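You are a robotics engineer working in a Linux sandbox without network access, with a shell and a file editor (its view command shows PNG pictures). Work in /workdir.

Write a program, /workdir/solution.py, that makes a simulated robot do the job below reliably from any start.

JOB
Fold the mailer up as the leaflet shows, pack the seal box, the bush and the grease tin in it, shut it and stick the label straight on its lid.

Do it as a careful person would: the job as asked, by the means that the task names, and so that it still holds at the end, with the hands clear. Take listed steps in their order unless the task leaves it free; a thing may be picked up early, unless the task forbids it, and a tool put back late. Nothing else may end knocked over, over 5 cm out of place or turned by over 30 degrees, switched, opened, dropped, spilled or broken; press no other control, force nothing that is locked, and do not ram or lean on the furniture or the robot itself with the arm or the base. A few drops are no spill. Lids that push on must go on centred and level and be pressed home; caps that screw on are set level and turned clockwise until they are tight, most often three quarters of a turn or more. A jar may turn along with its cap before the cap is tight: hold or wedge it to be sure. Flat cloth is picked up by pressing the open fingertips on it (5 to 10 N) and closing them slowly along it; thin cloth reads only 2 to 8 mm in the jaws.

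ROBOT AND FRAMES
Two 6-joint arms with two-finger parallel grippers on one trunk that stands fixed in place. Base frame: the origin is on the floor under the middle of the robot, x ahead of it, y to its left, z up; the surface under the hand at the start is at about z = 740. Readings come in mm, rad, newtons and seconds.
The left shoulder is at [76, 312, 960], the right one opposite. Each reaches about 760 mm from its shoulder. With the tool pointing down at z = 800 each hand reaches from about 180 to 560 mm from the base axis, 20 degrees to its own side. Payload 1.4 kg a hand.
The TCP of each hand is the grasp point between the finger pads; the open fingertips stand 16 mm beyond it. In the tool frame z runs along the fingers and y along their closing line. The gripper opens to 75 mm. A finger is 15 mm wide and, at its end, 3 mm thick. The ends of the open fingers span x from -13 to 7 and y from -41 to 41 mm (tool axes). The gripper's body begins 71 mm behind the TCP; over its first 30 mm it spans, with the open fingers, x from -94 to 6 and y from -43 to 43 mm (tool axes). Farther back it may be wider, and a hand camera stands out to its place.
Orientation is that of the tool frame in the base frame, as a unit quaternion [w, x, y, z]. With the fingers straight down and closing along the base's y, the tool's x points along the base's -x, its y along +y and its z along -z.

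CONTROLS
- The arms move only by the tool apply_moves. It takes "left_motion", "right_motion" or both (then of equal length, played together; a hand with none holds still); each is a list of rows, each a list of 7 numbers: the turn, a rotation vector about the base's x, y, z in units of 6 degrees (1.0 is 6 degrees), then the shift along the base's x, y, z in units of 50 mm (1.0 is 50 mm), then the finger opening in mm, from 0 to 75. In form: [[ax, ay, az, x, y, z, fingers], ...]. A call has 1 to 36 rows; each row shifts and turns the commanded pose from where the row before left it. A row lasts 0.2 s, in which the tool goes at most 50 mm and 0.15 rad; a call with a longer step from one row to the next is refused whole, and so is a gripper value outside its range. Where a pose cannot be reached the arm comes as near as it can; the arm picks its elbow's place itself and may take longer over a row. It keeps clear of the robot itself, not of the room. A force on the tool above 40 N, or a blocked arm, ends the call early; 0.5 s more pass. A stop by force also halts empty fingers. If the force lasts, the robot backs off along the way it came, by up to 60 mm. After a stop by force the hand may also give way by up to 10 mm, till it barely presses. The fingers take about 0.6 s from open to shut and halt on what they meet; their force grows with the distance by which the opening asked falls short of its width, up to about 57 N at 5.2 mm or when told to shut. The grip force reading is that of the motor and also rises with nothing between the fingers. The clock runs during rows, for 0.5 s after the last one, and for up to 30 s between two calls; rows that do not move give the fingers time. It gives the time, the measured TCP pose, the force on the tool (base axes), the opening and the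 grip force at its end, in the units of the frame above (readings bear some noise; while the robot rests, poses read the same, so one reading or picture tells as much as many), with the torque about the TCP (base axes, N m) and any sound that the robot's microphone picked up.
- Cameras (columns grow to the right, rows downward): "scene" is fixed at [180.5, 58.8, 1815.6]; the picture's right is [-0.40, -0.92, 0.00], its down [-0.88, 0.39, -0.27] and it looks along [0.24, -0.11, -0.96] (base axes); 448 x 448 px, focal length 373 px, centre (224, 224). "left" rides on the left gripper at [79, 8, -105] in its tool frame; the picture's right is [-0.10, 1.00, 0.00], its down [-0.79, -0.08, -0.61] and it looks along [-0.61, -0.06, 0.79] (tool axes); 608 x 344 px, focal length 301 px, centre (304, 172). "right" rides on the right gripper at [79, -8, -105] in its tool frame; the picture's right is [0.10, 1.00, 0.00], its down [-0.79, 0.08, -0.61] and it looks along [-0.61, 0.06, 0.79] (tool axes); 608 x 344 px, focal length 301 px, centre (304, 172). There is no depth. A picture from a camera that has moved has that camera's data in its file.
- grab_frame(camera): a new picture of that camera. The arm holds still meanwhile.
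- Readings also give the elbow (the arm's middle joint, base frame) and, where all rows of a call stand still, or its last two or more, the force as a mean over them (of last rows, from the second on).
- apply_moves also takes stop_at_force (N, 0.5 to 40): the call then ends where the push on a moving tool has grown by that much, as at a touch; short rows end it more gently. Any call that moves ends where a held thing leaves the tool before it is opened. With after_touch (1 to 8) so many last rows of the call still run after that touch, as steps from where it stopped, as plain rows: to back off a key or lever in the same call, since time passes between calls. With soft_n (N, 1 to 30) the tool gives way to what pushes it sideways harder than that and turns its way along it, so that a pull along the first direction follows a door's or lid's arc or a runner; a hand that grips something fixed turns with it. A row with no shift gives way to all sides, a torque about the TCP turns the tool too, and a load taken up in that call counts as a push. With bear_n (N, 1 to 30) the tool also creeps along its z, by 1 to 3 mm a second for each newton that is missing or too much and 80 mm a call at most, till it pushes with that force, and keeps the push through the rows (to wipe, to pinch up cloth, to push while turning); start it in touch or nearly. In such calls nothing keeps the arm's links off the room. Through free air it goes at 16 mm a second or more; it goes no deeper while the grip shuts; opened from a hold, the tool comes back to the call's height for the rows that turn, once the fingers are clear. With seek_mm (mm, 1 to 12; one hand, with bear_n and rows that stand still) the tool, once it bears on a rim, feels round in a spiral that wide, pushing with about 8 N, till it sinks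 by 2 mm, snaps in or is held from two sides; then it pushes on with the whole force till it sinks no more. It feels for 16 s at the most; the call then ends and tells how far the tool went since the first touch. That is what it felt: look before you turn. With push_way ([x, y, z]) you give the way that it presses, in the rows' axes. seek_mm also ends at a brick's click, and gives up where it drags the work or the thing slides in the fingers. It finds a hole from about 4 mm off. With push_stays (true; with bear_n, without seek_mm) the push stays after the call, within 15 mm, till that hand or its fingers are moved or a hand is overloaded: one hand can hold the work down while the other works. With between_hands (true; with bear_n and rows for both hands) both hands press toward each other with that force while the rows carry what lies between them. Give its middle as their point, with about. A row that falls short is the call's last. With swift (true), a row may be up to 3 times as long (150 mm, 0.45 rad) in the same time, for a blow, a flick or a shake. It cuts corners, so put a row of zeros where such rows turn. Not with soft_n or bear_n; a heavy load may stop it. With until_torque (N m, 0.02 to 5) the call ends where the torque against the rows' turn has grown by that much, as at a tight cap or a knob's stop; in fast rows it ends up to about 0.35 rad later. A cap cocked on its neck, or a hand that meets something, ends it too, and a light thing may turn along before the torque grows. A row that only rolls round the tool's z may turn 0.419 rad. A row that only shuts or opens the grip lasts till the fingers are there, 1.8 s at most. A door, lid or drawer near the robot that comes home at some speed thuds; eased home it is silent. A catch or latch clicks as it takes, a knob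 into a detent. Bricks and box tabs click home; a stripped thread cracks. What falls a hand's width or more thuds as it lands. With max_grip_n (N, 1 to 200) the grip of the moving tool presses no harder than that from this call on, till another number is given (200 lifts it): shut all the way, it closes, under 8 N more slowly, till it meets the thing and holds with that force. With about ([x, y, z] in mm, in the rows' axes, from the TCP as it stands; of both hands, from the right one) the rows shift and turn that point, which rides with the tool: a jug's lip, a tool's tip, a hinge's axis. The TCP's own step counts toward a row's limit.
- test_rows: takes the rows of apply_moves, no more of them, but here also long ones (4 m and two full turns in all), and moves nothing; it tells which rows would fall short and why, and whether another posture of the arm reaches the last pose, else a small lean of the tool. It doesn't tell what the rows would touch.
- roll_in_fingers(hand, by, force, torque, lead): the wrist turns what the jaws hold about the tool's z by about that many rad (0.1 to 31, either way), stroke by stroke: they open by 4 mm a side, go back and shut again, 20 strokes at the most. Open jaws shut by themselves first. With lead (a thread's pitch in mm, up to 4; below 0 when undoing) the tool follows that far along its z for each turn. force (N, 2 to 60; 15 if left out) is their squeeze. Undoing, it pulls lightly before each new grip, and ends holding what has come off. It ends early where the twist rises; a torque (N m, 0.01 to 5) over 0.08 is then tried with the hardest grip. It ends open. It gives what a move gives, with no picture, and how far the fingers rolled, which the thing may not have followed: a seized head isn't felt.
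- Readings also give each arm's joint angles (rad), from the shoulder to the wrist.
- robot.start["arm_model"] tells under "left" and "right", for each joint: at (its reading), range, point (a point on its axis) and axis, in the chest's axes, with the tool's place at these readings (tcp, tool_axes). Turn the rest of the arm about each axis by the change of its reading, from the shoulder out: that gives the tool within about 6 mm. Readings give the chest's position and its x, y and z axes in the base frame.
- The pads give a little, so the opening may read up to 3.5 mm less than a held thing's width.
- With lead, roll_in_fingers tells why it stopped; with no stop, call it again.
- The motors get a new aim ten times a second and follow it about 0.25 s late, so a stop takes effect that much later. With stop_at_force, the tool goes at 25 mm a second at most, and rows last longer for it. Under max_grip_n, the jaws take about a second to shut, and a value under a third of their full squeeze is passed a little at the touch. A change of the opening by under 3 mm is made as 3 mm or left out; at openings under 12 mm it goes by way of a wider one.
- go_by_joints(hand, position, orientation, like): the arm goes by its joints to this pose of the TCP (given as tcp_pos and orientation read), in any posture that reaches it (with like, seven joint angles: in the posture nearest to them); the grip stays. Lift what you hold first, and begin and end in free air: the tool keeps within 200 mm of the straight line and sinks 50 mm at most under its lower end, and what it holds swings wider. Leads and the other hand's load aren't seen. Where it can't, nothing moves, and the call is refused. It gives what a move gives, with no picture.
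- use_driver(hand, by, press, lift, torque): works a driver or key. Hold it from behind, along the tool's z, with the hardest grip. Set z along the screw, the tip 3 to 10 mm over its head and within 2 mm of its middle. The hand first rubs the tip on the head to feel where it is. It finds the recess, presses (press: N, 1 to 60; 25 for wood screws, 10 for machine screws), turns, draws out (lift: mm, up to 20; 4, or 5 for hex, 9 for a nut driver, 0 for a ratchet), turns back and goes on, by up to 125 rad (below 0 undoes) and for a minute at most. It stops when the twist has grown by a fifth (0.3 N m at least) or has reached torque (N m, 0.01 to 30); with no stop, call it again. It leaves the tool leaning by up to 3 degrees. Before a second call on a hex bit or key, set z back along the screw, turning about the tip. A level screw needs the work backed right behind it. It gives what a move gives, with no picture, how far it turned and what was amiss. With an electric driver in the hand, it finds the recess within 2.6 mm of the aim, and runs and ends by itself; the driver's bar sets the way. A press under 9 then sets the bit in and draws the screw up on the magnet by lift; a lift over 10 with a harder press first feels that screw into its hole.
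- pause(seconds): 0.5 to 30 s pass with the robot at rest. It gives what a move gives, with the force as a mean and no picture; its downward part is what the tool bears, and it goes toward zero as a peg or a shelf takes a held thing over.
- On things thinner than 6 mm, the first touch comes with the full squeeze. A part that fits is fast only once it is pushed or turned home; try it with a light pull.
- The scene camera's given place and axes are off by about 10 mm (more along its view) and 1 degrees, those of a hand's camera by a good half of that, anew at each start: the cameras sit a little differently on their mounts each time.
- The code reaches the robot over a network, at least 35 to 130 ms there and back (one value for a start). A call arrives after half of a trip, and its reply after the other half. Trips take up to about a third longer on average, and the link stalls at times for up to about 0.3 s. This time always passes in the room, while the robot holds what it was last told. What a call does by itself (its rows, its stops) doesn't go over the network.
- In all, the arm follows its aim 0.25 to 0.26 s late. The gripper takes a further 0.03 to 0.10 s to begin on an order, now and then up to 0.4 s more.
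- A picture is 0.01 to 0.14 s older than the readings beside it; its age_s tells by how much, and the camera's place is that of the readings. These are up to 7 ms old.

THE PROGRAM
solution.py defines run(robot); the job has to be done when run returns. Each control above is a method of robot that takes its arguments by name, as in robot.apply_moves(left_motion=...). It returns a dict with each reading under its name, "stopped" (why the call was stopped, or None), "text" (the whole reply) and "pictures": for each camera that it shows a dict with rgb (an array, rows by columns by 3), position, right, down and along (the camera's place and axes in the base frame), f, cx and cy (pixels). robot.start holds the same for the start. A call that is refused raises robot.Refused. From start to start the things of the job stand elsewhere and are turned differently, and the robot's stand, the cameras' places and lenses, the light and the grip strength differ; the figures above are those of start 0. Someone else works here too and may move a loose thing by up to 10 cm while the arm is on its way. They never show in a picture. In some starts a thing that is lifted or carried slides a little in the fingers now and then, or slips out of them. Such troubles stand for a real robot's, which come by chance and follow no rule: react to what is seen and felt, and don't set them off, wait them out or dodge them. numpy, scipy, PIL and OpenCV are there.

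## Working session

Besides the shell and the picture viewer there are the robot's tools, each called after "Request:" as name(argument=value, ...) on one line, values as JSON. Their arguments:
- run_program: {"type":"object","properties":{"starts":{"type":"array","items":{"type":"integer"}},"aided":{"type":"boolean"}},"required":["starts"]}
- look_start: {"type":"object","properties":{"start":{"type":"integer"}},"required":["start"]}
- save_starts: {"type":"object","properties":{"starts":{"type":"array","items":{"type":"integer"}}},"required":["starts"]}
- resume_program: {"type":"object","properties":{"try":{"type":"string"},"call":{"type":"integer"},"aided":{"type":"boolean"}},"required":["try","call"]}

Start 0 reads:
t: 0.0
left_tcp_pos: [247.1, 478.9, 1019.4]
left_orientation: [0.001, -0.002, 1.0, 0.014]
left_ft_force: [-0.6, 0.1, 0.4]
left_torque: [0.0, 0.01, 0.02]
left_gripper_width: 75.1
left_grasp_force: 0.1
left_joint angles: [-0.648, 0.07, 0.0, 1.597, 1.457, 1.592, -0.642]
left_elbow: [91.0, 323.0, 1223.1]
right_tcp_pos: [324.0, -77.5, 954.9]
right_orientation: [-0.001, -0.001, 1.0, 0.003]
right_ft_force: [0.1, 0.8, -0.9]
right_torque: [0.02, 0.0, 0.04]
right_gripper_width: 75.1
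right_grasp_force: 0.0
right_joint angles: [0.623, 0.419, 0.0, 1.415, 1.306, 1.566, 0.621]
right_elbow: [163.1, -225.9, 1201.1]
chest position: [-0.0, 0.1, 959.8]
chest axes: [[1.0, 0.0, 0.0], [0.0, 1.0, 0.0], [0.0, 0.0, 1.0]]
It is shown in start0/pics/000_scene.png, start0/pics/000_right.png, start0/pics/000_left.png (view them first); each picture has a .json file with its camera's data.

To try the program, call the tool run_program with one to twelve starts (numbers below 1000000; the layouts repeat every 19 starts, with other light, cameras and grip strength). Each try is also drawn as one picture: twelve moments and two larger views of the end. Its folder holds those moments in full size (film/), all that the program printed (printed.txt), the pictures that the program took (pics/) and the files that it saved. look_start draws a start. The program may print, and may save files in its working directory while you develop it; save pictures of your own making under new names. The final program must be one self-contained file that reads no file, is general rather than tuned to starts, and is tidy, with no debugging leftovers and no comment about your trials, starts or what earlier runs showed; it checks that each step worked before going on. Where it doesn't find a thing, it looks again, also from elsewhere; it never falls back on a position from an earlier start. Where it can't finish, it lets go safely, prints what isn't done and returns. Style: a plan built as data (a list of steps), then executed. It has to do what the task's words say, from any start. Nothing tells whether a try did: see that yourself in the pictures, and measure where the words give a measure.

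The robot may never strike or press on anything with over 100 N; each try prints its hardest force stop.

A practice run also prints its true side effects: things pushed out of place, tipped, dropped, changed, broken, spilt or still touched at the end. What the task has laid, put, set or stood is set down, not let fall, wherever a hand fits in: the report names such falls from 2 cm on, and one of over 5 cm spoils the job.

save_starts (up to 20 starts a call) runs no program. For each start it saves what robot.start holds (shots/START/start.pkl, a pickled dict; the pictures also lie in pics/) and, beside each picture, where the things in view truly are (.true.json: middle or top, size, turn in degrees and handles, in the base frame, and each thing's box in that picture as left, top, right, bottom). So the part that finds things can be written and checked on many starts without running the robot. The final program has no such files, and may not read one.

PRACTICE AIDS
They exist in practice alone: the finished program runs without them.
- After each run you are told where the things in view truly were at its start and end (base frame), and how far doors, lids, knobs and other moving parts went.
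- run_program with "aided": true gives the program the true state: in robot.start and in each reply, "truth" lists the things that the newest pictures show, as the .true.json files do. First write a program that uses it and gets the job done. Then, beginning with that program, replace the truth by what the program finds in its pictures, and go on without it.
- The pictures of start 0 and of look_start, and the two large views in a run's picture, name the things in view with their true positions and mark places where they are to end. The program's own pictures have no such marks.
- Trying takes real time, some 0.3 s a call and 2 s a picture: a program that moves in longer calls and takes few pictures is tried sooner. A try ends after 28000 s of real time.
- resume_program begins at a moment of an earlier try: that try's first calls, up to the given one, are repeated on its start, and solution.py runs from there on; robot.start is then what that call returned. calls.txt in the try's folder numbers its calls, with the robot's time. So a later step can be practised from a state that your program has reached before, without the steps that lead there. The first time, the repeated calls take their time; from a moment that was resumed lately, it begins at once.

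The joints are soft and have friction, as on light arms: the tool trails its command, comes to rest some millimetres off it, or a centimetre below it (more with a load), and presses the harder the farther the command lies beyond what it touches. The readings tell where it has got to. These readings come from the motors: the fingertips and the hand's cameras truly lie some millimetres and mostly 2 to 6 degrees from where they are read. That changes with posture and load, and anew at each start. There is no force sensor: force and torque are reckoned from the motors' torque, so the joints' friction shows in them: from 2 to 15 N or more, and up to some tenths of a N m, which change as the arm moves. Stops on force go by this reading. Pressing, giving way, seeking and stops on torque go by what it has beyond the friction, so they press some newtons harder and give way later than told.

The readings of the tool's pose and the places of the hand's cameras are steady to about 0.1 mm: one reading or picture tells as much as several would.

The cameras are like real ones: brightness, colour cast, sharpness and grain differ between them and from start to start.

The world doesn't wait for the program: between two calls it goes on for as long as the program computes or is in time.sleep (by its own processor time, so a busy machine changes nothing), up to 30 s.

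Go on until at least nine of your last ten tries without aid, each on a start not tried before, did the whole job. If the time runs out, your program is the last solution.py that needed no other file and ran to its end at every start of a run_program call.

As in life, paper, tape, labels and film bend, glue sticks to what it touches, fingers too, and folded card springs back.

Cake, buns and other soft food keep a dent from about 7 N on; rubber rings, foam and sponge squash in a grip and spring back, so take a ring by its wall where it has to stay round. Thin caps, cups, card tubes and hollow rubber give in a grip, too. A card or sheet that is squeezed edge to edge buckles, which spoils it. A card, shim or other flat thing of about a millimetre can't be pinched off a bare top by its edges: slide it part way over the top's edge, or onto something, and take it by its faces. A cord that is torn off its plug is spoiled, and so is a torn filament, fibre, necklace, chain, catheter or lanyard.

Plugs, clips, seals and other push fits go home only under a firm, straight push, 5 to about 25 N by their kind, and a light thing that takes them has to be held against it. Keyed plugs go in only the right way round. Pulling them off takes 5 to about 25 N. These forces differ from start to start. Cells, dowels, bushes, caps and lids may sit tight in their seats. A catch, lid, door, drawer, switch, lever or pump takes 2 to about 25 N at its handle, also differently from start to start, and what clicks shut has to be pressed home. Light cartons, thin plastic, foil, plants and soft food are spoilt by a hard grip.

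```bash
cd /workdir; ls -laR . | head -50; cat start0/pics/*.json; nproc; free -g; python3 -V
```

```text
.:
total 16
drwxr-xr-x  4 agent agent 4096 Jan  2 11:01 .
drwxr-xr-x 22 root  root  4096 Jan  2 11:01 ..
drwxr-xr-x  2 agent agent 4096 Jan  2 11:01 pics
drwxr-xr-x  3 agent agent 4096 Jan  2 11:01 start0

./pics:
total 8
drwxr-xr-x 2 agent agent 4096 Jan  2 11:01 .
drwxr-xr-x 4 agent agent 4096 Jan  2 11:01 ..

./start0:
total 12
drwxr-xr-x 3 agent agent 4096 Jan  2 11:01 .
drwxr-xr-x 4 agent agent 4096 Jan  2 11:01 ..
drwxr-xr-x 2 agent agent 4096 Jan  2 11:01 pics

./start0/pics:
total 904
drwxr-xr-x 2 agent agent   4096 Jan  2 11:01 .
drwxr-xr-x 3 agent agent   4096 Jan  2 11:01 ..
-rw-r--r-- 1 agent agent    196 Jan  1  1970 000_left.json
-rw-r--r-- 1 agent agent 307660 Jan  1  1970 000_left.png
-rw-r--r-- 1 agent agent    194 Jan  1  1970 000_right.json
-rw-r--r-- 1 agent agent 275452 Jan  1  1970 000_right.png
-rw-r--r-- 1 agent agent    195 Jan  1  1970 000_scene.json
-rw-r--r-- 1 agent agent 315224 Jan  1  1970 000_scene.png
{"position": [167.7, 482.6, 1123.7], "right": [0.0927, 0.9954, 0.0266], "down": [0.7858, -0.0895, 0.612], "along": [0.6115, -0.0357, -0.7904], "f": 300.8, "cx": 304.0, "cy": 172.0, "age_s": 0.045}{"position": [245.1, -86.5, 1059.8], "right": [-0.1005, 0.995, 0.0042], "down": [0.7874, 0.0769, 0.6118], "along": [0.6083, 0.0648, -0.791], "f": 300.8, "cx": 304.0, "cy": 172.0, "age_s": 0.042}{"position": [180.5, 58.8, 1815.6], "right": [-0.4032, -0.9151, 0.0], "down": [-0.8823, 0.3887, -0.2654], "along": [0.2428, -0.107, -0.9641], "f": 372.9, "cx": 224.0, "cy": 224.0, "age_s": 0.046}2
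               total        used        free      shared  buff/cache   available
Mem:               3           0           3           0           0           3
Swap:              0           0           0
Python 3.13.15
```

View /workdir/start0/pics/000_scene.png

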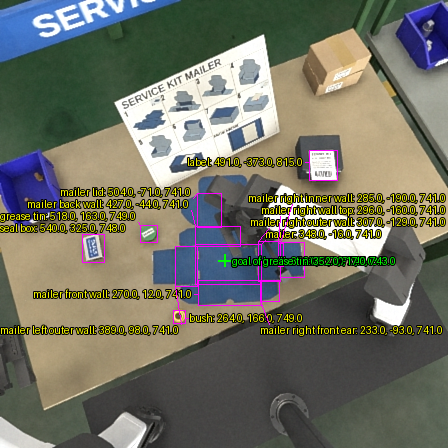

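View /workdir/start0/pics/000_right.png

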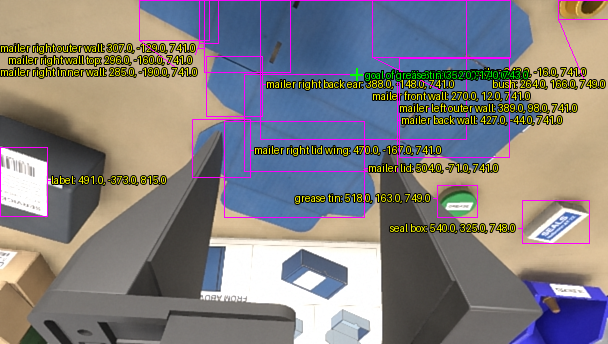

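View /workdir/start0/pics/000_left.png

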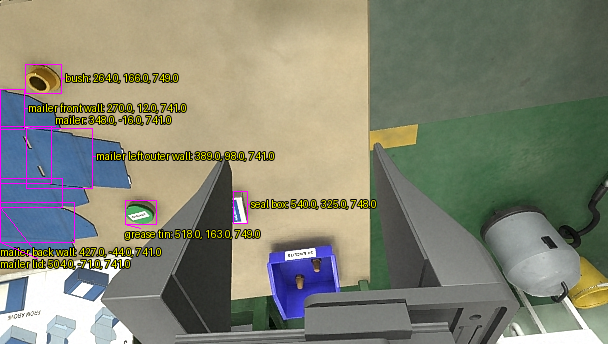

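Request:
save_starts(starts=[0,1,2,3,4,5,6,7,8,9,10,11,12,13,14,15,16,17,18])

```text
shots/0: start.pkl, pics/000_scene.true.json, pics/000_right.true.json, pics/000_left.true.json
shots/1: start.pkl, pics/000_scene.true.json, pics/000_right.true.json, pics/000_left.true.json
shots/2: start.pkl, pics/000_scene.true.json, pics/000_right.true.json, pics/000_left.true.json
shots/3: start.pkl, pics/000_scene.true.json, pics/000_right.true.json, pics/000_left.true.json
shots/4: start.pkl, pics/000_scene.true.json, pics/000_right.true.json, pics/000_left.true.json
shots/5: start.pkl, pics/000_scene.true.json, pics/000_right.true.json, pics/000_left.true.json
shots/6: start.pkl, pics/000_scene.true.json, pics/000_right.true.json, pics/000_left.true.json
shots/7: start.pkl, pics/000_scene.true.json, pics/000_right.true.json, pics/000_left.true.json
shots/8: start.pkl, pics/000_scene.true.json, pics/000_right.true.json, pics/000_left.true.json
shots/9: start.pkl, pics/000_scene.true.json, pics/000_right.true.json, pics/000_left.true.json
shots/10: start.pkl, pics/000_scene.true.json, pics/000_right.true.json, pics/000_left.true.json
shots/11: start.pkl, pics/000_scene.true.json, pics/000_right.true.json, pics/000_left.true.json
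shots/12: start.pkl, pics/000_scene.true.json, pics/000_right.true.json, pics/000_left.true.json
shots/13: start.pkl, pics/000_scene.true.json, pics/000_right.true.json, pics/000_left.true.json
shots/14: start.pkl, pics/000_scene.true.json, pics/000_right.true.json, pics/000_left.true.json
shots/15: start.pkl, pics/000_scene.true.json, pics/000_right.true.json, pics/000_left.true.json
shots/16: start.pkl, pics/000_scene.true.json, pics/000_right.true.json, pics/000_left.true.json
shots/17: start.pkl, pics/000_scene.true.json, pics/000_right.true.json, pics/000_left.true.json
shots/18: start.pkl, pics/000_scene.true.json, pics/000_right.true.json, pics/000_left.true.json
```

```bash
cd /workdir; ls shots/0 shots/0/pics; python3 -c "
import pickle,json
s=pickle.load(open('shots/0/start.pkl','rb'))
for k,v in s.items():
    if k=='pictures': 
        for c,p in v.items(): print(c,{a:(b if a!='rgb' else b.shape) for a,b in p.items()})
    else: print(k,repr(v))
for c in ['scene','right','left']:
  t=json.load(open(f'shots/0/pics/000_{c}.true.json'))
  print(c)
  for x in (t if isinstance(t,list) else t.items()): print(x)
"
```

```text
shots/0:
pics
start.pkl

shots/0/pics:
000_left.json
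000_left.png
000_left.true.json
000_right.json
000_right.png
000_right.true.json
000_scene.json
000_scene.png
000_scene.true.json
stopped None
text 't: 0.0\nleft_tcp_pos: [247.1, 478.9, 1019.4]\nleft_orientation: [0.001, -0.002, 1.0, 0.014]\nleft_ft_force: [-0.6, 0.1, 0.4]\nleft_torque: [0.0, 0.01, 0.02]\nleft_gripper_width: 75.1\nleft_grasp_force: 0.1\nleft_joint angles: [-0.648, 0.07, 0.0, 1.597, 1.457, 1.592, -0.642]\nleft_elbow: [91.0, 323.0, 1223.1]\nright_tcp_pos: [324.0, -77.5, 954.9]\nright_orientation: [-0.001, -0.001, 1.0, 0.003]\nright_ft_force: [0.1, 0.8, -0.9]\nright_torque: [0.02, 0.0, 0.04]\nright_gripper_width: 75.1\nright_grasp_force: 0.0\nright_joint angles: [0.623, 0.419, 0.0, 1.415, 1.306, 1.566, 0.621]\nright_elbow: [163.1, -225.9, 1201.1]\nchest position: [-0.0, 0.1, 959.8]\nchest axes: [[1.0, 0.0, 0.0], [0.0, 1.0, 0.0], [0.0, 0.0, 1.0]]'
t 0.0
left_tcp_pos [247.1, 478.9, 1019.4]
left_orientation [0.001, -0.002, 1.0, 0.014]
left_ft_force [-0.6, 0.1, 0.4]
left_torque [0.0, 0.01, 0.02]
left_gripper_width 75.1
left_grasp_force 0.1
left_joint angles [-0.648, 0.07, 0.0, 1.597, 1.457, 1.592, -0.642]
left_elbow [91.0, 323.0, 1223.1]
right_tcp_pos [324.0, -77.5, 954.9]
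right_orientation [-0.001, -0.001, 1.0, 0.003]
right_ft_force [0.1, 0.8, -0.9]
right_torque [0.02, 0.0, 0.04]
right_gripper_width 75.1
right_grasp_force 0.0
right_joint angles [0.623, 0.419, 0.0, 1.415, 1.306, 1.566, 0.621]
right_elbow [163.1, -225.9, 1201.1]
chest position [-0.0, 0.1, 959.8]
chest axes [[1.0, 0.0, 0.0], [0.0, 1.0, 0.0], [0.0, 0.0, 1.0]]
scene {'position': array([ 180.5,   58.8, 1815.6]), 'right': array([-0.4032, -0.9151,  0.    ]), 'down': array([-0.8823,  0.3887, -0.2654]), 'along': array([ 0.2428, -0.107 , -0.9641]), 'f': 372.9, 'cx': 224.0, 'cy': 224.0, 'age_s': 0.046, 'rgb': (448, 448, 3)}
right {'position': array([ 245.1,  -86.5, 1059.8]), 'right': array([-0.1005,  0.995 ,  0.0042]), 'down': array([0.7874, 0.0769, 0.6118]), 'along': array([ 0.6083,  0.0648, -0.791 ]), 'f': 300.8, 'cx': 304.0, 'cy': 172.0, 'age_s': 0.042, 'rgb': (344, 608, 3)}
left {'position': array([ 167.7,  482.6, 1123.7]), 'right': array([0.0927, 0.9954, 0.0266]), 'down': array([ 0.7858, -0.0895,  0.612 ]), 'along': array([ 0.6115, -0.0357, -0.7904]), 'f': 300.8, 'cx': 304.0, 'cy': 172.0, 'age_s': 0.045, 'rgb': (344, 608, 3)}
arm_model {'left': {'at': [-0.64699, 0.06999, 0.0, 1.59628, 1.4577, 1.59157, -0.64315], 'range': [[-2.58309, 3.01942], [-1.53589, 2.05949], [0.0, 0.0], [0.03491, 3.05433], [-1.53589, 1.53589], [0.03491, 3.10669], [-2.05949, 2.05949]], 'point': [[60.0, 300.0, -40.9], [76.0, 312.0, 0.0], [76.0, 312.0, 0.0], [90.7, 323.2, 263.4], [289.9, 473.7, 299.7], [322.4, 498.3, 226.4], [290.9, 475.4, 190.4]], 'axis': [[0.0, 0.0, -1.0], [-0.6028, 0.7979, 0.0], [0.0, 0.0, 0.0], [-0.6028, 0.7979, 0.0], [-0.6028, 0.7979, 0.0], [0.7977, 0.6028, 0.0176], [-0.0015, -0.0271, 0.9996]], 'slides': [False, False, False, False, False, False, False], 'tcp': [247.1, 478.8, 59.4], 'tool_axes':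 [[-1.0, -0.0041, -0.0016], [-0.0041, 0.9996, 0.0271], [0.0015, 0.0271, -0.9996]]}, 'right': {'at': [0.62361, 0.4194, 0.0, 1.41511, 1.30586, 1.56539, 0.62116], 'range': [[-2.58309, 3.01942], [-1.53589, 2.05949], [0.0, 0.0], [0.03491, 3.05433], [-1.53589, 1.53589], [0.03491, 3.10669], [-2.05949, 2.05949]], 'point': [[60.0, -300.0, -40.9], [76.2, -288.3, 0.0], [76.2, -288.3, 0.0], [163.5, -225.5, 241.1], [368.2, -78.2, 235.2], [400.3, -55.1, 161.2], [368.2, -78.0, 125.9]], 'axis': [[0.0, 0.0, 1.0], [-0.584, 0.8117, 0.0], [0.0, 0.0, 0.0], [-0.584, 0.8117, 0.0], [-0.584, 0.8117, 0.0], [-0.8117, -0.584, -0.0012], [-0.0022, 0.0051, -1.0]], 'slides': [False, False, False, False, False, False, False], 'tcp': [323.9, -77.5, -5.0], 'tool_axes': [[-1.0, -0.0026, 0.0022], [-0.0026, 1.0, 0.0051], [-0.0022, 0.0051, -1.0]]}}
scene
('time_s', 0.0)
('things', [{'name': 'mailer', 'centre': [348.0, -16.0, 741.0], 'size': [181.0, 108.0, 3.0], 'yaw': -110.0, 'tilt': 0, 'foot_top_z': [740.0, 743.0], 'box': [195, 244, 261, 284]}, {'name': 'seal box', 'centre': [540.0, 325.0, 748.0], 'size': [70.0, 46.0, 17.0], 'yaw': 172.0, 'tilt': 0, 'foot_top_z': [740.0, 757.0], 'box': [82, 234, 104, 262]}, {'name': 'mailer inside', 'top': [352.0, -17.0, 743.0], 'size': [137.0, 81.0], 'yaw': -110.0}, {'name': 'bush', 'centre': [264.0, 166.0, 749.0], 'size': [34.0, 34.0, 18.0], 'yaw': 145.0, 'tilt': 0, 'foot_top_z': [740.0, 758.0], 'box': [173, 310, 185, 323]}, {'name': 'grease tin', 'centre': [518.0, 163.0, 749.0], 'size': [47.0, 47.0, 18.0], 'yaw': 98.0, 'tilt': 0, 'foot_top_z': [740.0, 758.0], 'box': [140, 225, 157, 242]}, {'name': 'label', 'centre': [491.0, -373.0, 815.0], 'size': [70.0, 90.0, 0.0], 'yaw': -111.0, 'tilt': 0, 'foot_top_z': [814.0, 816.0], 'box': [309, 150, 337, 180]}, {'name': 'mailer right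 outer wall', 'centre': [307.0, -129.0, 741.0], 'moves': 'turns', 'axis': [-0.94, 0.34, 0.0], 'pivot': [317.0, -101.0, 741.0], 'now': -0.0, 'shut_open': [90.0, 0.0], 'box': [258, 241, 280, 281]}, {'name': 'mailer right wall top', 'centre': [296.0, -160.0, 741.0], 'moves': 'turns', 'axis': [-0.94, 0.34, 0.0], 'pivot': [298.0, -157.0, 741.0], 'now': 0.0, 'shut_open': [90.0, 0.0], 'box': [278, 243, 283, 266]}, {'name': 'mailer right front ear', 'centre': [233.0, -93.0, 741.0], 'handles': [[231.0, -111.0, 741.0]], 'moves': 'turns', 'axis': [-0.94, 0.34, 0.0], 'pivot': [239.0, -70.0, 741.0], 'now': -0.0, 'shut_open': [90.0, 0.0], 'box': [260, 280, 279, 301]}, {'name': 'mailer right back ear', 'centre': [388.0, -148.0, 741.0], 'handles': [[378.0, -164.0, 741.0]], 'moves': 'turns', 'axis': [-0.94, 0.34, 0.0], 'pivot': [398.0, -126.0, 741.0], 'now': 0.0, 'shut_open': [90.0, 0.0]}, {'name': 'mailer front wall', 'centre': [270.0, 12.0, 741.0], 'moves': 'turns', 'axis': [0.34, 0.94, 0.0], 'pivot': [297.0, 3.0, 741.0], 'now': 0.0, 'shut_open': [90.0, 0.0], 'box': [198, 280, 261, 305]}, {'name': 'mailer back wall', 'centre': [427.0, -44.0, 741.0], 'moves': 'turns', 'axis': [-0.34, -0.94, 0.0], 'pivot': [399.0, -34.0, 741.0], 'now': -0.0, 'shut_open': [90.0, 0.0], 'box': [195, 226, 240, 246]}, {'name': 'mailer right inner wall', 'centre': [285.0, -190.0, 741.0], 'handles': [[278.0, -210.0, 741.0]], 'moves': 'turns', 'axis': [-0.94, 0.34, 0.0], 'pivot': [295.0, -163.0, 741.0], 'now': 0.0, 'shut_open': [90.0, 0.0], 'box': [280, 242, 304, 277]}, {'name': 'mailer right lid wing', 'centre': [470.0, -167.0, 741.0], 'handles': [[474.0, -190.0, 741.0]], 'moves': 'turns', 'axis': [-0.94, 0.34, 0.0], 'pivot': [475.0, -146.0, 741.0], 'now': 0.0, 'shut_open': [90.0, 0.0]}, {'name': 'mailer lid',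 'centre': [504.0, -71.0, 741.0], 'moves': 'turns', 'axis': [-0.34, -0.94, 0.0], 'pivot': [454.0, -54.0, 741.0], 'now': -0.0, 'shut_open': [90.0, 0.0], 'box': [197, 193, 221, 227]}, {'name': 'mailer left outer wall', 'centre': [389.0, 98.0, 741.0], 'moves': 'turns', 'axis': [0.94, -0.34, 0.0], 'pivot': [379.0, 70.0, 741.0], 'now': -0.0, 'shut_open': [90.0, 0.0], 'box': [175, 246, 197, 286]}])
right
('time_s', 0.0)
('things', [{'name': 'mailer', 'centre': [348.0, -16.0, 741.0], 'size': [181.0, 108.0, 3.0], 'yaw': -110.0, 'tilt': 0, 'foot_top_z': [740.0, 743.0], 'box': [260, 0, 466, 139]}, {'name': 'seal box', 'centre': [540.0, 325.0, 748.0], 'size': [70.0, 46.0, 17.0], 'yaw': 172.0, 'tilt': 0, 'foot_top_z': [740.0, 757.0], 'box': [522, 200, 589, 243]}, {'name': 'mailer inside', 'top': [352.0, -17.0, 743.0], 'size': [137.0, 81.0], 'yaw': -110.0}, {'name': 'bush', 'centre': [264.0, 166.0, 749.0], 'size': [34.0, 34.0, 18.0], 'yaw': 145.0, 'tilt': 0, 'foot_top_z': [740.0, 758.0], 'box': [558, 0, 608, 19]}, {'name': 'grease tin', 'centre': [518.0, 163.0, 749.0], 'size': [47.0, 47.0, 18.0], 'yaw': 98.0, 'tilt': 0, 'foot_top_z': [740.0, 758.0], 'box': [437, 185, 477, 217]}, {'name': 'label', 'centre': [491.0, -373.0, 815.0], 'size': [70.0, 90.0, 0.0], 'yaw': -111.0, 'tilt': 0, 'foot_top_z': [814.0, 816.0], 'box': [0, 147, 47, 216]}, {'name': 'mailer right outer wall', 'centre': [307.0, -129.0, 741.0], 'moves': 'turns', 'axis': [-0.94, 0.34, 0.0], 'pivot': [317.0, -101.0, 741.0], 'now': -0.0, 'shut_open': [90.0, 0.0], 'box': [204, 0, 290, 72]}, {'name': 'mailer right wall top', 'centre': [296.0, -160.0, 741.0], 'moves': 'turns', 'axis': [-0.94, 0.34, 0.0], 'pivot': [298.0, -157.0, 741.0], 'now': 0.0, 'shut_open': [90.0, 0.0], 'box': [199, 0, 218, 43]}, {'name': 'mailer right front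 ear', 'centre': [233.0, -93.0, 741.0], 'handles': [[231.0, -111.0, 741.0]], 'moves': 'turns', 'axis': [-0.94, 0.34, 0.0], 'pivot': [239.0, -70.0, 741.0], 'now': -0.0, 'shut_open': [90.0, 0.0]}, {'name': 'mailer right back ear', 'centre': [388.0, -148.0, 741.0], 'handles': [[378.0, -164.0, 741.0]], 'moves': 'turns', 'axis': [-0.94, 0.34, 0.0], 'pivot': [398.0, -126.0, 741.0], 'now': 0.0, 'shut_open': [90.0, 0.0], 'box': [206, 56, 262, 116]}, {'name': 'mailer front wall', 'centre': [270.0, 12.0, 741.0], 'moves': 'turns', 'axis': [0.34, 0.94, 0.0], 'pivot': [297.0, 3.0, 741.0], 'now': 0.0, 'shut_open': [90.0, 0.0], 'box': [372, 0, 510, 57]}, {'name': 'mailer back wall', 'centre': [427.0, -44.0, 741.0], 'moves': 'turns', 'axis': [-0.34, -0.94, 0.0], 'pivot': [399.0, -34.0, 741.0], 'now': -0.0, 'shut_open': [90.0, 0.0], 'box': [244, 74, 397, 171]}, {'name': 'mailer right inner wall', 'centre': [285.0, -190.0, 741.0], 'handles': [[278.0, -210.0, 741.0]], 'moves': 'turns', 'axis': [-0.94, 0.34, 0.0], 'pivot': [295.0, -163.0, 741.0], 'now': 0.0, 'shut_open': [90.0, 0.0], 'box': [139, 0, 209, 40]}, {'name': 'mailer right lid wing', 'centre': [470.0, -167.0, 741.0], 'handles': [[474.0, -190.0, 741.0]], 'moves': 'turns', 'axis': [-0.94, 0.34, 0.0], 'pivot': [475.0, -146.0, 741.0], 'now': 0.0, 'shut_open': [90.0, 0.0], 'box': [192, 119, 250, 177]}, {'name': 'mailer lid', 'centre': [504.0, -71.0, 741.0], 'moves': 'turns', 'axis': [-0.34, -0.94, 0.0], 'pivot': [454.0, -54.0, 741.0], 'now': -0.0, 'shut_open': [90.0, 0.0], 'box': [224, 121, 364, 217]}, {'name': 'mailer left outer wall', 'centre': [389.0, 98.0, 741.0], 'moves': 'turns', 'axis': [0.94, -0.34, 0.0], 'pivot': [379.0, 70.0, 741.0], 'now': -0.0, 'shut_open': [90.0, 0.0], 'box': [399, 58, 509, 157]}])
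left
('time_s', 0.0)
('things', [{'name': 'mailer', 'centre': [348.0, -16.0, 741.0], 'size': [181.0, 108.0, 3.0], 'yaw': -110.0, 'tilt': 0, 'foot_top_z': [740.0, 743.0], 'box': [0, 126, 51, 183]}, {'name': 'seal box', 'centre': [540.0, 325.0, 748.0], 'size': [70.0, 46.0, 17.0], 'yaw': 172.0, 'tilt': 0, 'foot_top_z': [740.0, 757.0], 'box': [233, 191, 247, 223]}, {'name': 'mailer inside', 'top': [352.0, -17.0, 743.0], 'size': [137.0, 81.0], 'yaw': -110.0}, {'name': 'bush', 'centre': [264.0, 166.0, 749.0], 'size': [34.0, 34.0, 18.0], 'yaw': 145.0, 'tilt': 0, 'foot_top_z': [740.0, 758.0], 'box': [25, 64, 61, 93]}, {'name': 'grease tin', 'centre': [518.0, 163.0, 749.0], 'size': [47.0, 47.0, 18.0], 'yaw': 98.0, 'tilt': 0, 'foot_top_z': [740.0, 758.0], 'box': [125, 200, 156, 224]}, {'name': 'label', 'centre': [491.0, -373.0, 815.0], 'size': [70.0, 90.0, 0.0], 'yaw': -111.0, 'tilt': 0, 'foot_top_z': [814.0, 816.0]}, {'name': 'mailer right outer wall', 'centre': [307.0, -129.0, 741.0], 'moves': 'turns', 'axis': [-0.94, 0.34, 0.0], 'pivot': [317.0, -101.0, 741.0], 'now': -0.0, 'shut_open': [90.0, 0.0]}, {'name': 'mailer right wall top', 'centre': [296.0, -160.0, 741.0], 'moves': 'turns', 'axis': [-0.94, 0.34, 0.0], 'pivot': [298.0, -157.0, 741.0], 'now': 0.0, 'shut_open': [90.0, 0.0]}, {'name': 'mailer right front ear', 'centre': [233.0, -93.0, 741.0], 'handles': [[231.0, -111.0, 741.0]], 'moves': 'turns', 'axis': [-0.94, 0.34, 0.0], 'pivot': [239.0, -70.0, 741.0], 'now': -0.0, 'shut_open': [90.0, 0.0]}, {'name': 'mailer right back ear', 'centre': [388.0, -148.0, 741.0], 'handles': [[378.0, -164.0, 741.0]], 'moves': 'turns', 'axis': [-0.94, 0.34, 0.0], 'pivot': [398.0, -126.0, 741.0], 'now': 0.0, 'shut_open': [90.0, 0.0]}, {'name': 'mailer front wall', 'centre': [270.0, 12.0, 741.0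], 'moves': 'turns', 'axis': [0.34, 0.94, 0.0], 'pivot': [297.0, 3.0, 741.0], 'now': 0.0, 'shut_open': [90.0, 0.0], 'box': [0, 89, 24, 129]}, {'name': 'mailer back wall', 'centre': [427.0, -44.0, 741.0], 'moves': 'turns', 'axis': [-0.34, -0.94, 0.0], 'pivot': [399.0, -34.0, 741.0], 'now': -0.0, 'shut_open': [90.0, 0.0], 'box': [0, 178, 62, 207]}, {'name': 'mailer right inner wall', 'centre': [285.0, -190.0, 741.0], 'handles': [[278.0, -210.0, 741.0]], 'moves': 'turns', 'axis': [-0.94, 0.34, 0.0], 'pivot': [295.0, -163.0, 741.0], 'now': 0.0, 'shut_open': [90.0, 0.0]}, {'name': 'mailer right lid wing', 'centre': [470.0, -167.0, 741.0], 'handles': [[474.0, -190.0, 741.0]], 'moves': 'turns', 'axis': [-0.94, 0.34, 0.0], 'pivot': [475.0, -146.0, 741.0], 'now': 0.0, 'shut_open': [90.0, 0.0]}, {'name': 'mailer lid', 'centre': [504.0, -71.0, 741.0], 'moves': 'turns', 'axis': [-0.34, -0.94, 0.0], 'pivot': [454.0, -54.0, 741.0], 'now': -0.0, 'shut_open': [90.0, 0.0], 'box': [0, 202, 74, 242]}, {'name': 'mailer left outer wall', 'centre': [389.0, 98.0, 741.0], 'moves': 'turns', 'axis': [0.94, -0.34, 0.0], 'pivot': [379.0, 70.0, 741.0], 'now': -0.0, 'shut_open': [90.0, 0.0], 'box': [26, 128, 92, 188]}])
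```

```bash
cd /workdir; mkdir -p tmp; python3 -c "
import pickle,json,numpy as np
from PIL import Image
ims=[Image.open(f'shots/{i}/pics/000_scene.png') for i in range(19)]
W=Image.new('RGB',(448*4,448*3))
for i in range(12): W.paste(ims[i],(448*(i%4),448*(i//4)))
W.save('tmp/all1.png')
W=Image.new('RGB',(448*4,448*2))
for i in range(12,19): W.paste(ims[i],(448*(i%4),448*((i-12)//4)))
W.save('tmp/all2.png')
ims[0].crop((70,20,370,340)).resize((1200,1280),Image.LANCZOS).save('tmp/a.png')
for i in range(19):
  th={}
  for c in ['scene','right','left']:
    for x in json.load(open(f'shots/{i}/pics/000_{c}.true.json'))['things']: th[x['name']]=x
  print(i,[(n,th[n]['centre'],th[n]['size'],th[n]['yaw']) for n in ['mailer','seal box','bush','grease tin','label'] if n in th])
"
```

```text
0 [('mailer', [348.0, -16.0, 741.0], [181.0, 108.0, 3.0], -110.0), ('seal box', [540.0, 325.0, 748.0], [70.0, 46.0, 17.0], 172.0), ('bush', [264.0, 166.0, 749.0], [34.0, 34.0, 18.0], 145.0), ('grease tin', [518.0, 163.0, 749.0], [47.0, 47.0, 18.0], 98.0), ('label', [491.0, -373.0, 815.0], [70.0, 90.0, 0.0], -111.0)]
1 [('mailer', [331.0, 72.0, 741.0], [181.0, 108.0, 3.0], -81.0), ('seal box', [490.0, 367.0, 748.0], [70.0, 46.0, 17.0], 46.0), ('bush', [405.0, 312.0, 749.0], [34.0, 34.0, 18.0], 41.0), ('grease tin', [403.0, 437.0, 749.0], [47.0, 47.0, 18.0], 81.0), ('label', [488.0, -248.0, 815.0], [70.0, 90.0, 0.0], -69.0)]
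2 [('mailer', [431.0, 134.0, 741.0], [181.0, 108.0, 3.0], -86.0), ('seal box', [308.0, 402.0, 748.0], [70.0, 46.0, 17.0], -155.0), ('bush', [572.0, 328.0, 749.0], [34.0, 34.0, 18.0], 164.0), ('grease tin', [525.0, 404.0, 749.0], [47.0, 47.0, 18.0], -95.0), ('label', [466.0, -234.0, 815.0], [70.0, 90.0, 0.0], -88.0)]
3 [('mailer', [245.0, 94.0, 741.0], [181.0, 108.0, 3.0], -115.0), ('seal box', [281.0, 374.0, 748.0], [70.0, 46.0, 17.0], 87.0), ('bush', [366.0, 400.0, 749.0], [34.0, 34.0, 18.0], -15.0), ('grease tin', [502.0, 329.0, 749.0], [47.0, 47.0, 18.0], 42.0), ('label', [472.0, -247.0, 815.0], [70.0, 90.0, 0.0], -105.0)]
4 [('mailer', [431.0, 57.0, 741.0], [181.0, 108.0, 3.0], -80.0), ('seal box', [625.0, 282.0, 748.0], [70.0, 46.0, 17.0], -85.0), ('bush', [502.0, 363.0, 749.0], [34.0, 34.0, 18.0], -80.0), ('grease tin', [606.0, 395.0, 749.0], [47.0, 47.0, 18.0], 91.0), ('label', [601.0, -332.0, 815.0], [70.0, 90.0, 0.0], -90.0)]
5 [('mailer', [440.0, -51.0, 741.0], [181.0, 108.0, 3.0], -91.0), ('seal box', [476.0, 268.0, 748.0], [70.0, 46.0, 17.0], -32.0), ('bush', [608.0, 206.0, 749.0], [34.0, 34.0, 18.0], 171.0), ('grease tin', [608.0, 294.0, 749.0], [47.0, 47.0, 18.0], -75.0), ('label', [626.0, -426.0, 815.0], [70.0, 90.0, 0.0], -94.0)]
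6 [('mailer', [253.0, -95.0, 741.0], [181.0, 108.0, 3.0], -60.0), ('seal box', [448.0, 298.0, 748.0], [70.0, 46.0, 17.0], 79.0), ('bush', [199.0, 301.0, 749.0], [34.0, 34.0, 18.0], -67.0), ('grease tin', [327.0, 217.0, 749.0], [47.0, 47.0, 18.0], -26.0), ('label', [356.0, -367.0, 815.0], [70.0, 90.0, 0.0], -59.0)]
7 [('mailer', [326.0, 69.0, 741.0], [181.0, 108.0, 3.0], -79.0), ('seal box', [505.0, 410.0, 748.0], [70.0, 46.0, 17.0], -81.0), ('bush', [534.0, 494.0, 749.0], [34.0, 34.0, 18.0], 18.0), ('grease tin', [247.0, 401.0, 749.0], [47.0, 47.0, 18.0], -107.0), ('label', [462.0, -152.0, 815.0], [70.0, 90.0, 0.0], -78.0)]
8 [('mailer', [282.0, 119.0, 741.0], [181.0, 108.0, 3.0], -96.0), ('seal box', [435.0, 537.0, 748.0], [70.0, 46.0, 17.0], -89.0), ('bush', [368.0, 341.0, 749.0], [34.0, 34.0, 18.0], 152.0), ('grease tin', [270.0, 404.0, 749.0], [47.0, 47.0, 18.0], -149.0), ('label', [490.0, -146.0, 815.0], [70.0, 90.0, 0.0], -89.0)]
9 [('mailer', [344.0, -46.0, 741.0], [181.0, 108.0, 3.0], -99.0), ('seal box', [583.0, 313.0, 748.0], [70.0, 46.0, 17.0], -49.0), ('bush', [458.0, 408.0, 749.0], [34.0, 34.0, 18.0], 137.0), ('grease tin', [574.0, 220.0, 749.0], [47.0, 47.0, 18.0], -135.0), ('label', [553.0, -253.0, 815.0], [70.0, 90.0, 0.0], -79.0)]
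10 [('mailer', [411.0, 151.0, 741.0], [181.0, 108.0, 3.0], -111.0), ('seal box', [616.0, 418.0, 748.0], [70.0, 46.0, 17.0], -124.0), ('bush', [393.0, 392.0, 749.0], [34.0, 34.0, 18.0], -103.0), ('grease tin', [584.0, 314.0, 749.0], [47.0, 47.0, 18.0], -34.0), ('label', [434.0, -323.0, 815.0], [70.0, 90.0, 0.0], -68.0)]
11 [('mailer', [315.0, -137.0, 741.0], [181.0, 108.0, 3.0], -127.0), ('seal box', [242.0, 83.0, 748.0], [70.0, 46.0, 17.0], -127.0), ('bush', [480.0, 334.0, 749.0], [34.0, 34.0, 18.0], -163.0), ('grease tin', [254.0, 175.0, 749.0], [47.0, 47.0, 18.0], 35.0), ('label', [412.0, -445.0, 815.0], [70.0, 90.0, 0.0], -55.0)]
12 [('mailer', [314.0, 5.0, 741.0], [181.0, 108.0, 3.0], -100.0), ('seal box', [361.0, 394.0, 748.0], [70.0, 46.0, 17.0], -27.0), ('bush', [467.0, 337.0, 749.0], [34.0, 34.0, 18.0], 114.0), ('grease tin', [440.0, 246.0, 749.0], [47.0, 47.0, 18.0], -110.0), ('label', [512.0, -239.0, 815.0], [70.0, 90.0, 0.0], -125.0)]
13 [('mailer', [260.0, 97.0, 741.0], [181.0, 108.0, 3.0], -83.0), ('seal box', [537.0, 340.0, 748.0], [70.0, 46.0, 17.0], -95.0), ('bush', [351.0, 343.0, 749.0], [34.0, 34.0, 18.0], 130.0), ('grease tin', [421.0, 273.0, 749.0], [47.0, 47.0, 18.0], -163.0), ('label', [384.0, -376.0, 815.0], [70.0, 90.0, 0.0], -127.0)]
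14 [('mailer', [286.0, -100.0, 741.0], [181.0, 108.0, 3.0], -92.0), ('seal box', [438.0, 207.0, 748.0], [70.0, 46.0, 17.0], 50.0), ('bush', [397.0, 126.0, 749.0], [34.0, 34.0, 18.0], 22.0), ('grease tin', [444.0, 299.0, 749.0], [47.0, 47.0, 18.0], 107.0), ('label', [319.0, -447.0, 815.0], [70.0, 90.0, 0.0], -61.0)]
15 [('mailer', [341.0, 0.0, 741.0], [181.0, 108.0, 3.0], -103.0), ('seal box', [256.0, 249.0, 748.0], [70.0, 46.0, 17.0], 165.0), ('bush', [334.0, 325.0, 749.0], [34.0, 34.0, 18.0], -108.0), ('grease tin', [504.0, 176.0, 749.0], [47.0, 47.0, 18.0], 29.0), ('label', [420.0, -254.0, 815.0], [70.0, 90.0, 0.0], -114.0)]
16 [('mailer', [354.0, -152.0, 741.0], [181.0, 108.0, 3.0], -96.0), ('seal box', [394.0, 276.0, 748.0], [70.0, 46.0, 17.0], -49.0), ('bush', [493.0, 115.0, 749.0], [34.0, 34.0, 18.0], 159.0), ('grease tin', [631.0, 136.0, 749.0], [47.0, 47.0, 18.0], 51.0), ('label', [343.0, -451.0, 815.0], [70.0, 90.0, 0.0], -109.0)]
17 [('mailer', [281.0, -40.0, 741.0], [181.0, 108.0, 3.0], -58.0), ('seal box', [272.0, 205.0, 748.0], [70.0, 46.0, 17.0], -20.0), ('bush', [360.0, 298.0, 749.0], [34.0, 34.0, 18.0], 92.0), ('grease tin', [419.0, 224.0, 749.0], [47.0, 47.0, 18.0], 143.0), ('label', [431.0, -315.0, 815.0], [70.0, 90.0, 0.0], -60.0)]
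18 [('mailer', [371.0, -14.0, 741.0], [181.0, 108.0, 3.0], -95.0), ('seal box', [305.0, 251.0, 748.0], [70.0, 46.0, 17.0], 58.0), ('bush', [252.0, 155.0, 749.0], [34.0, 34.0, 18.0], -147.0), ('grease tin', [412.0, 361.0, 749.0], [47.0, 47.0, 18.0], 136.0), ('label', [413.0, -334.0, 815.0], [70.0, 90.0, 0.0], -122.0)]
```

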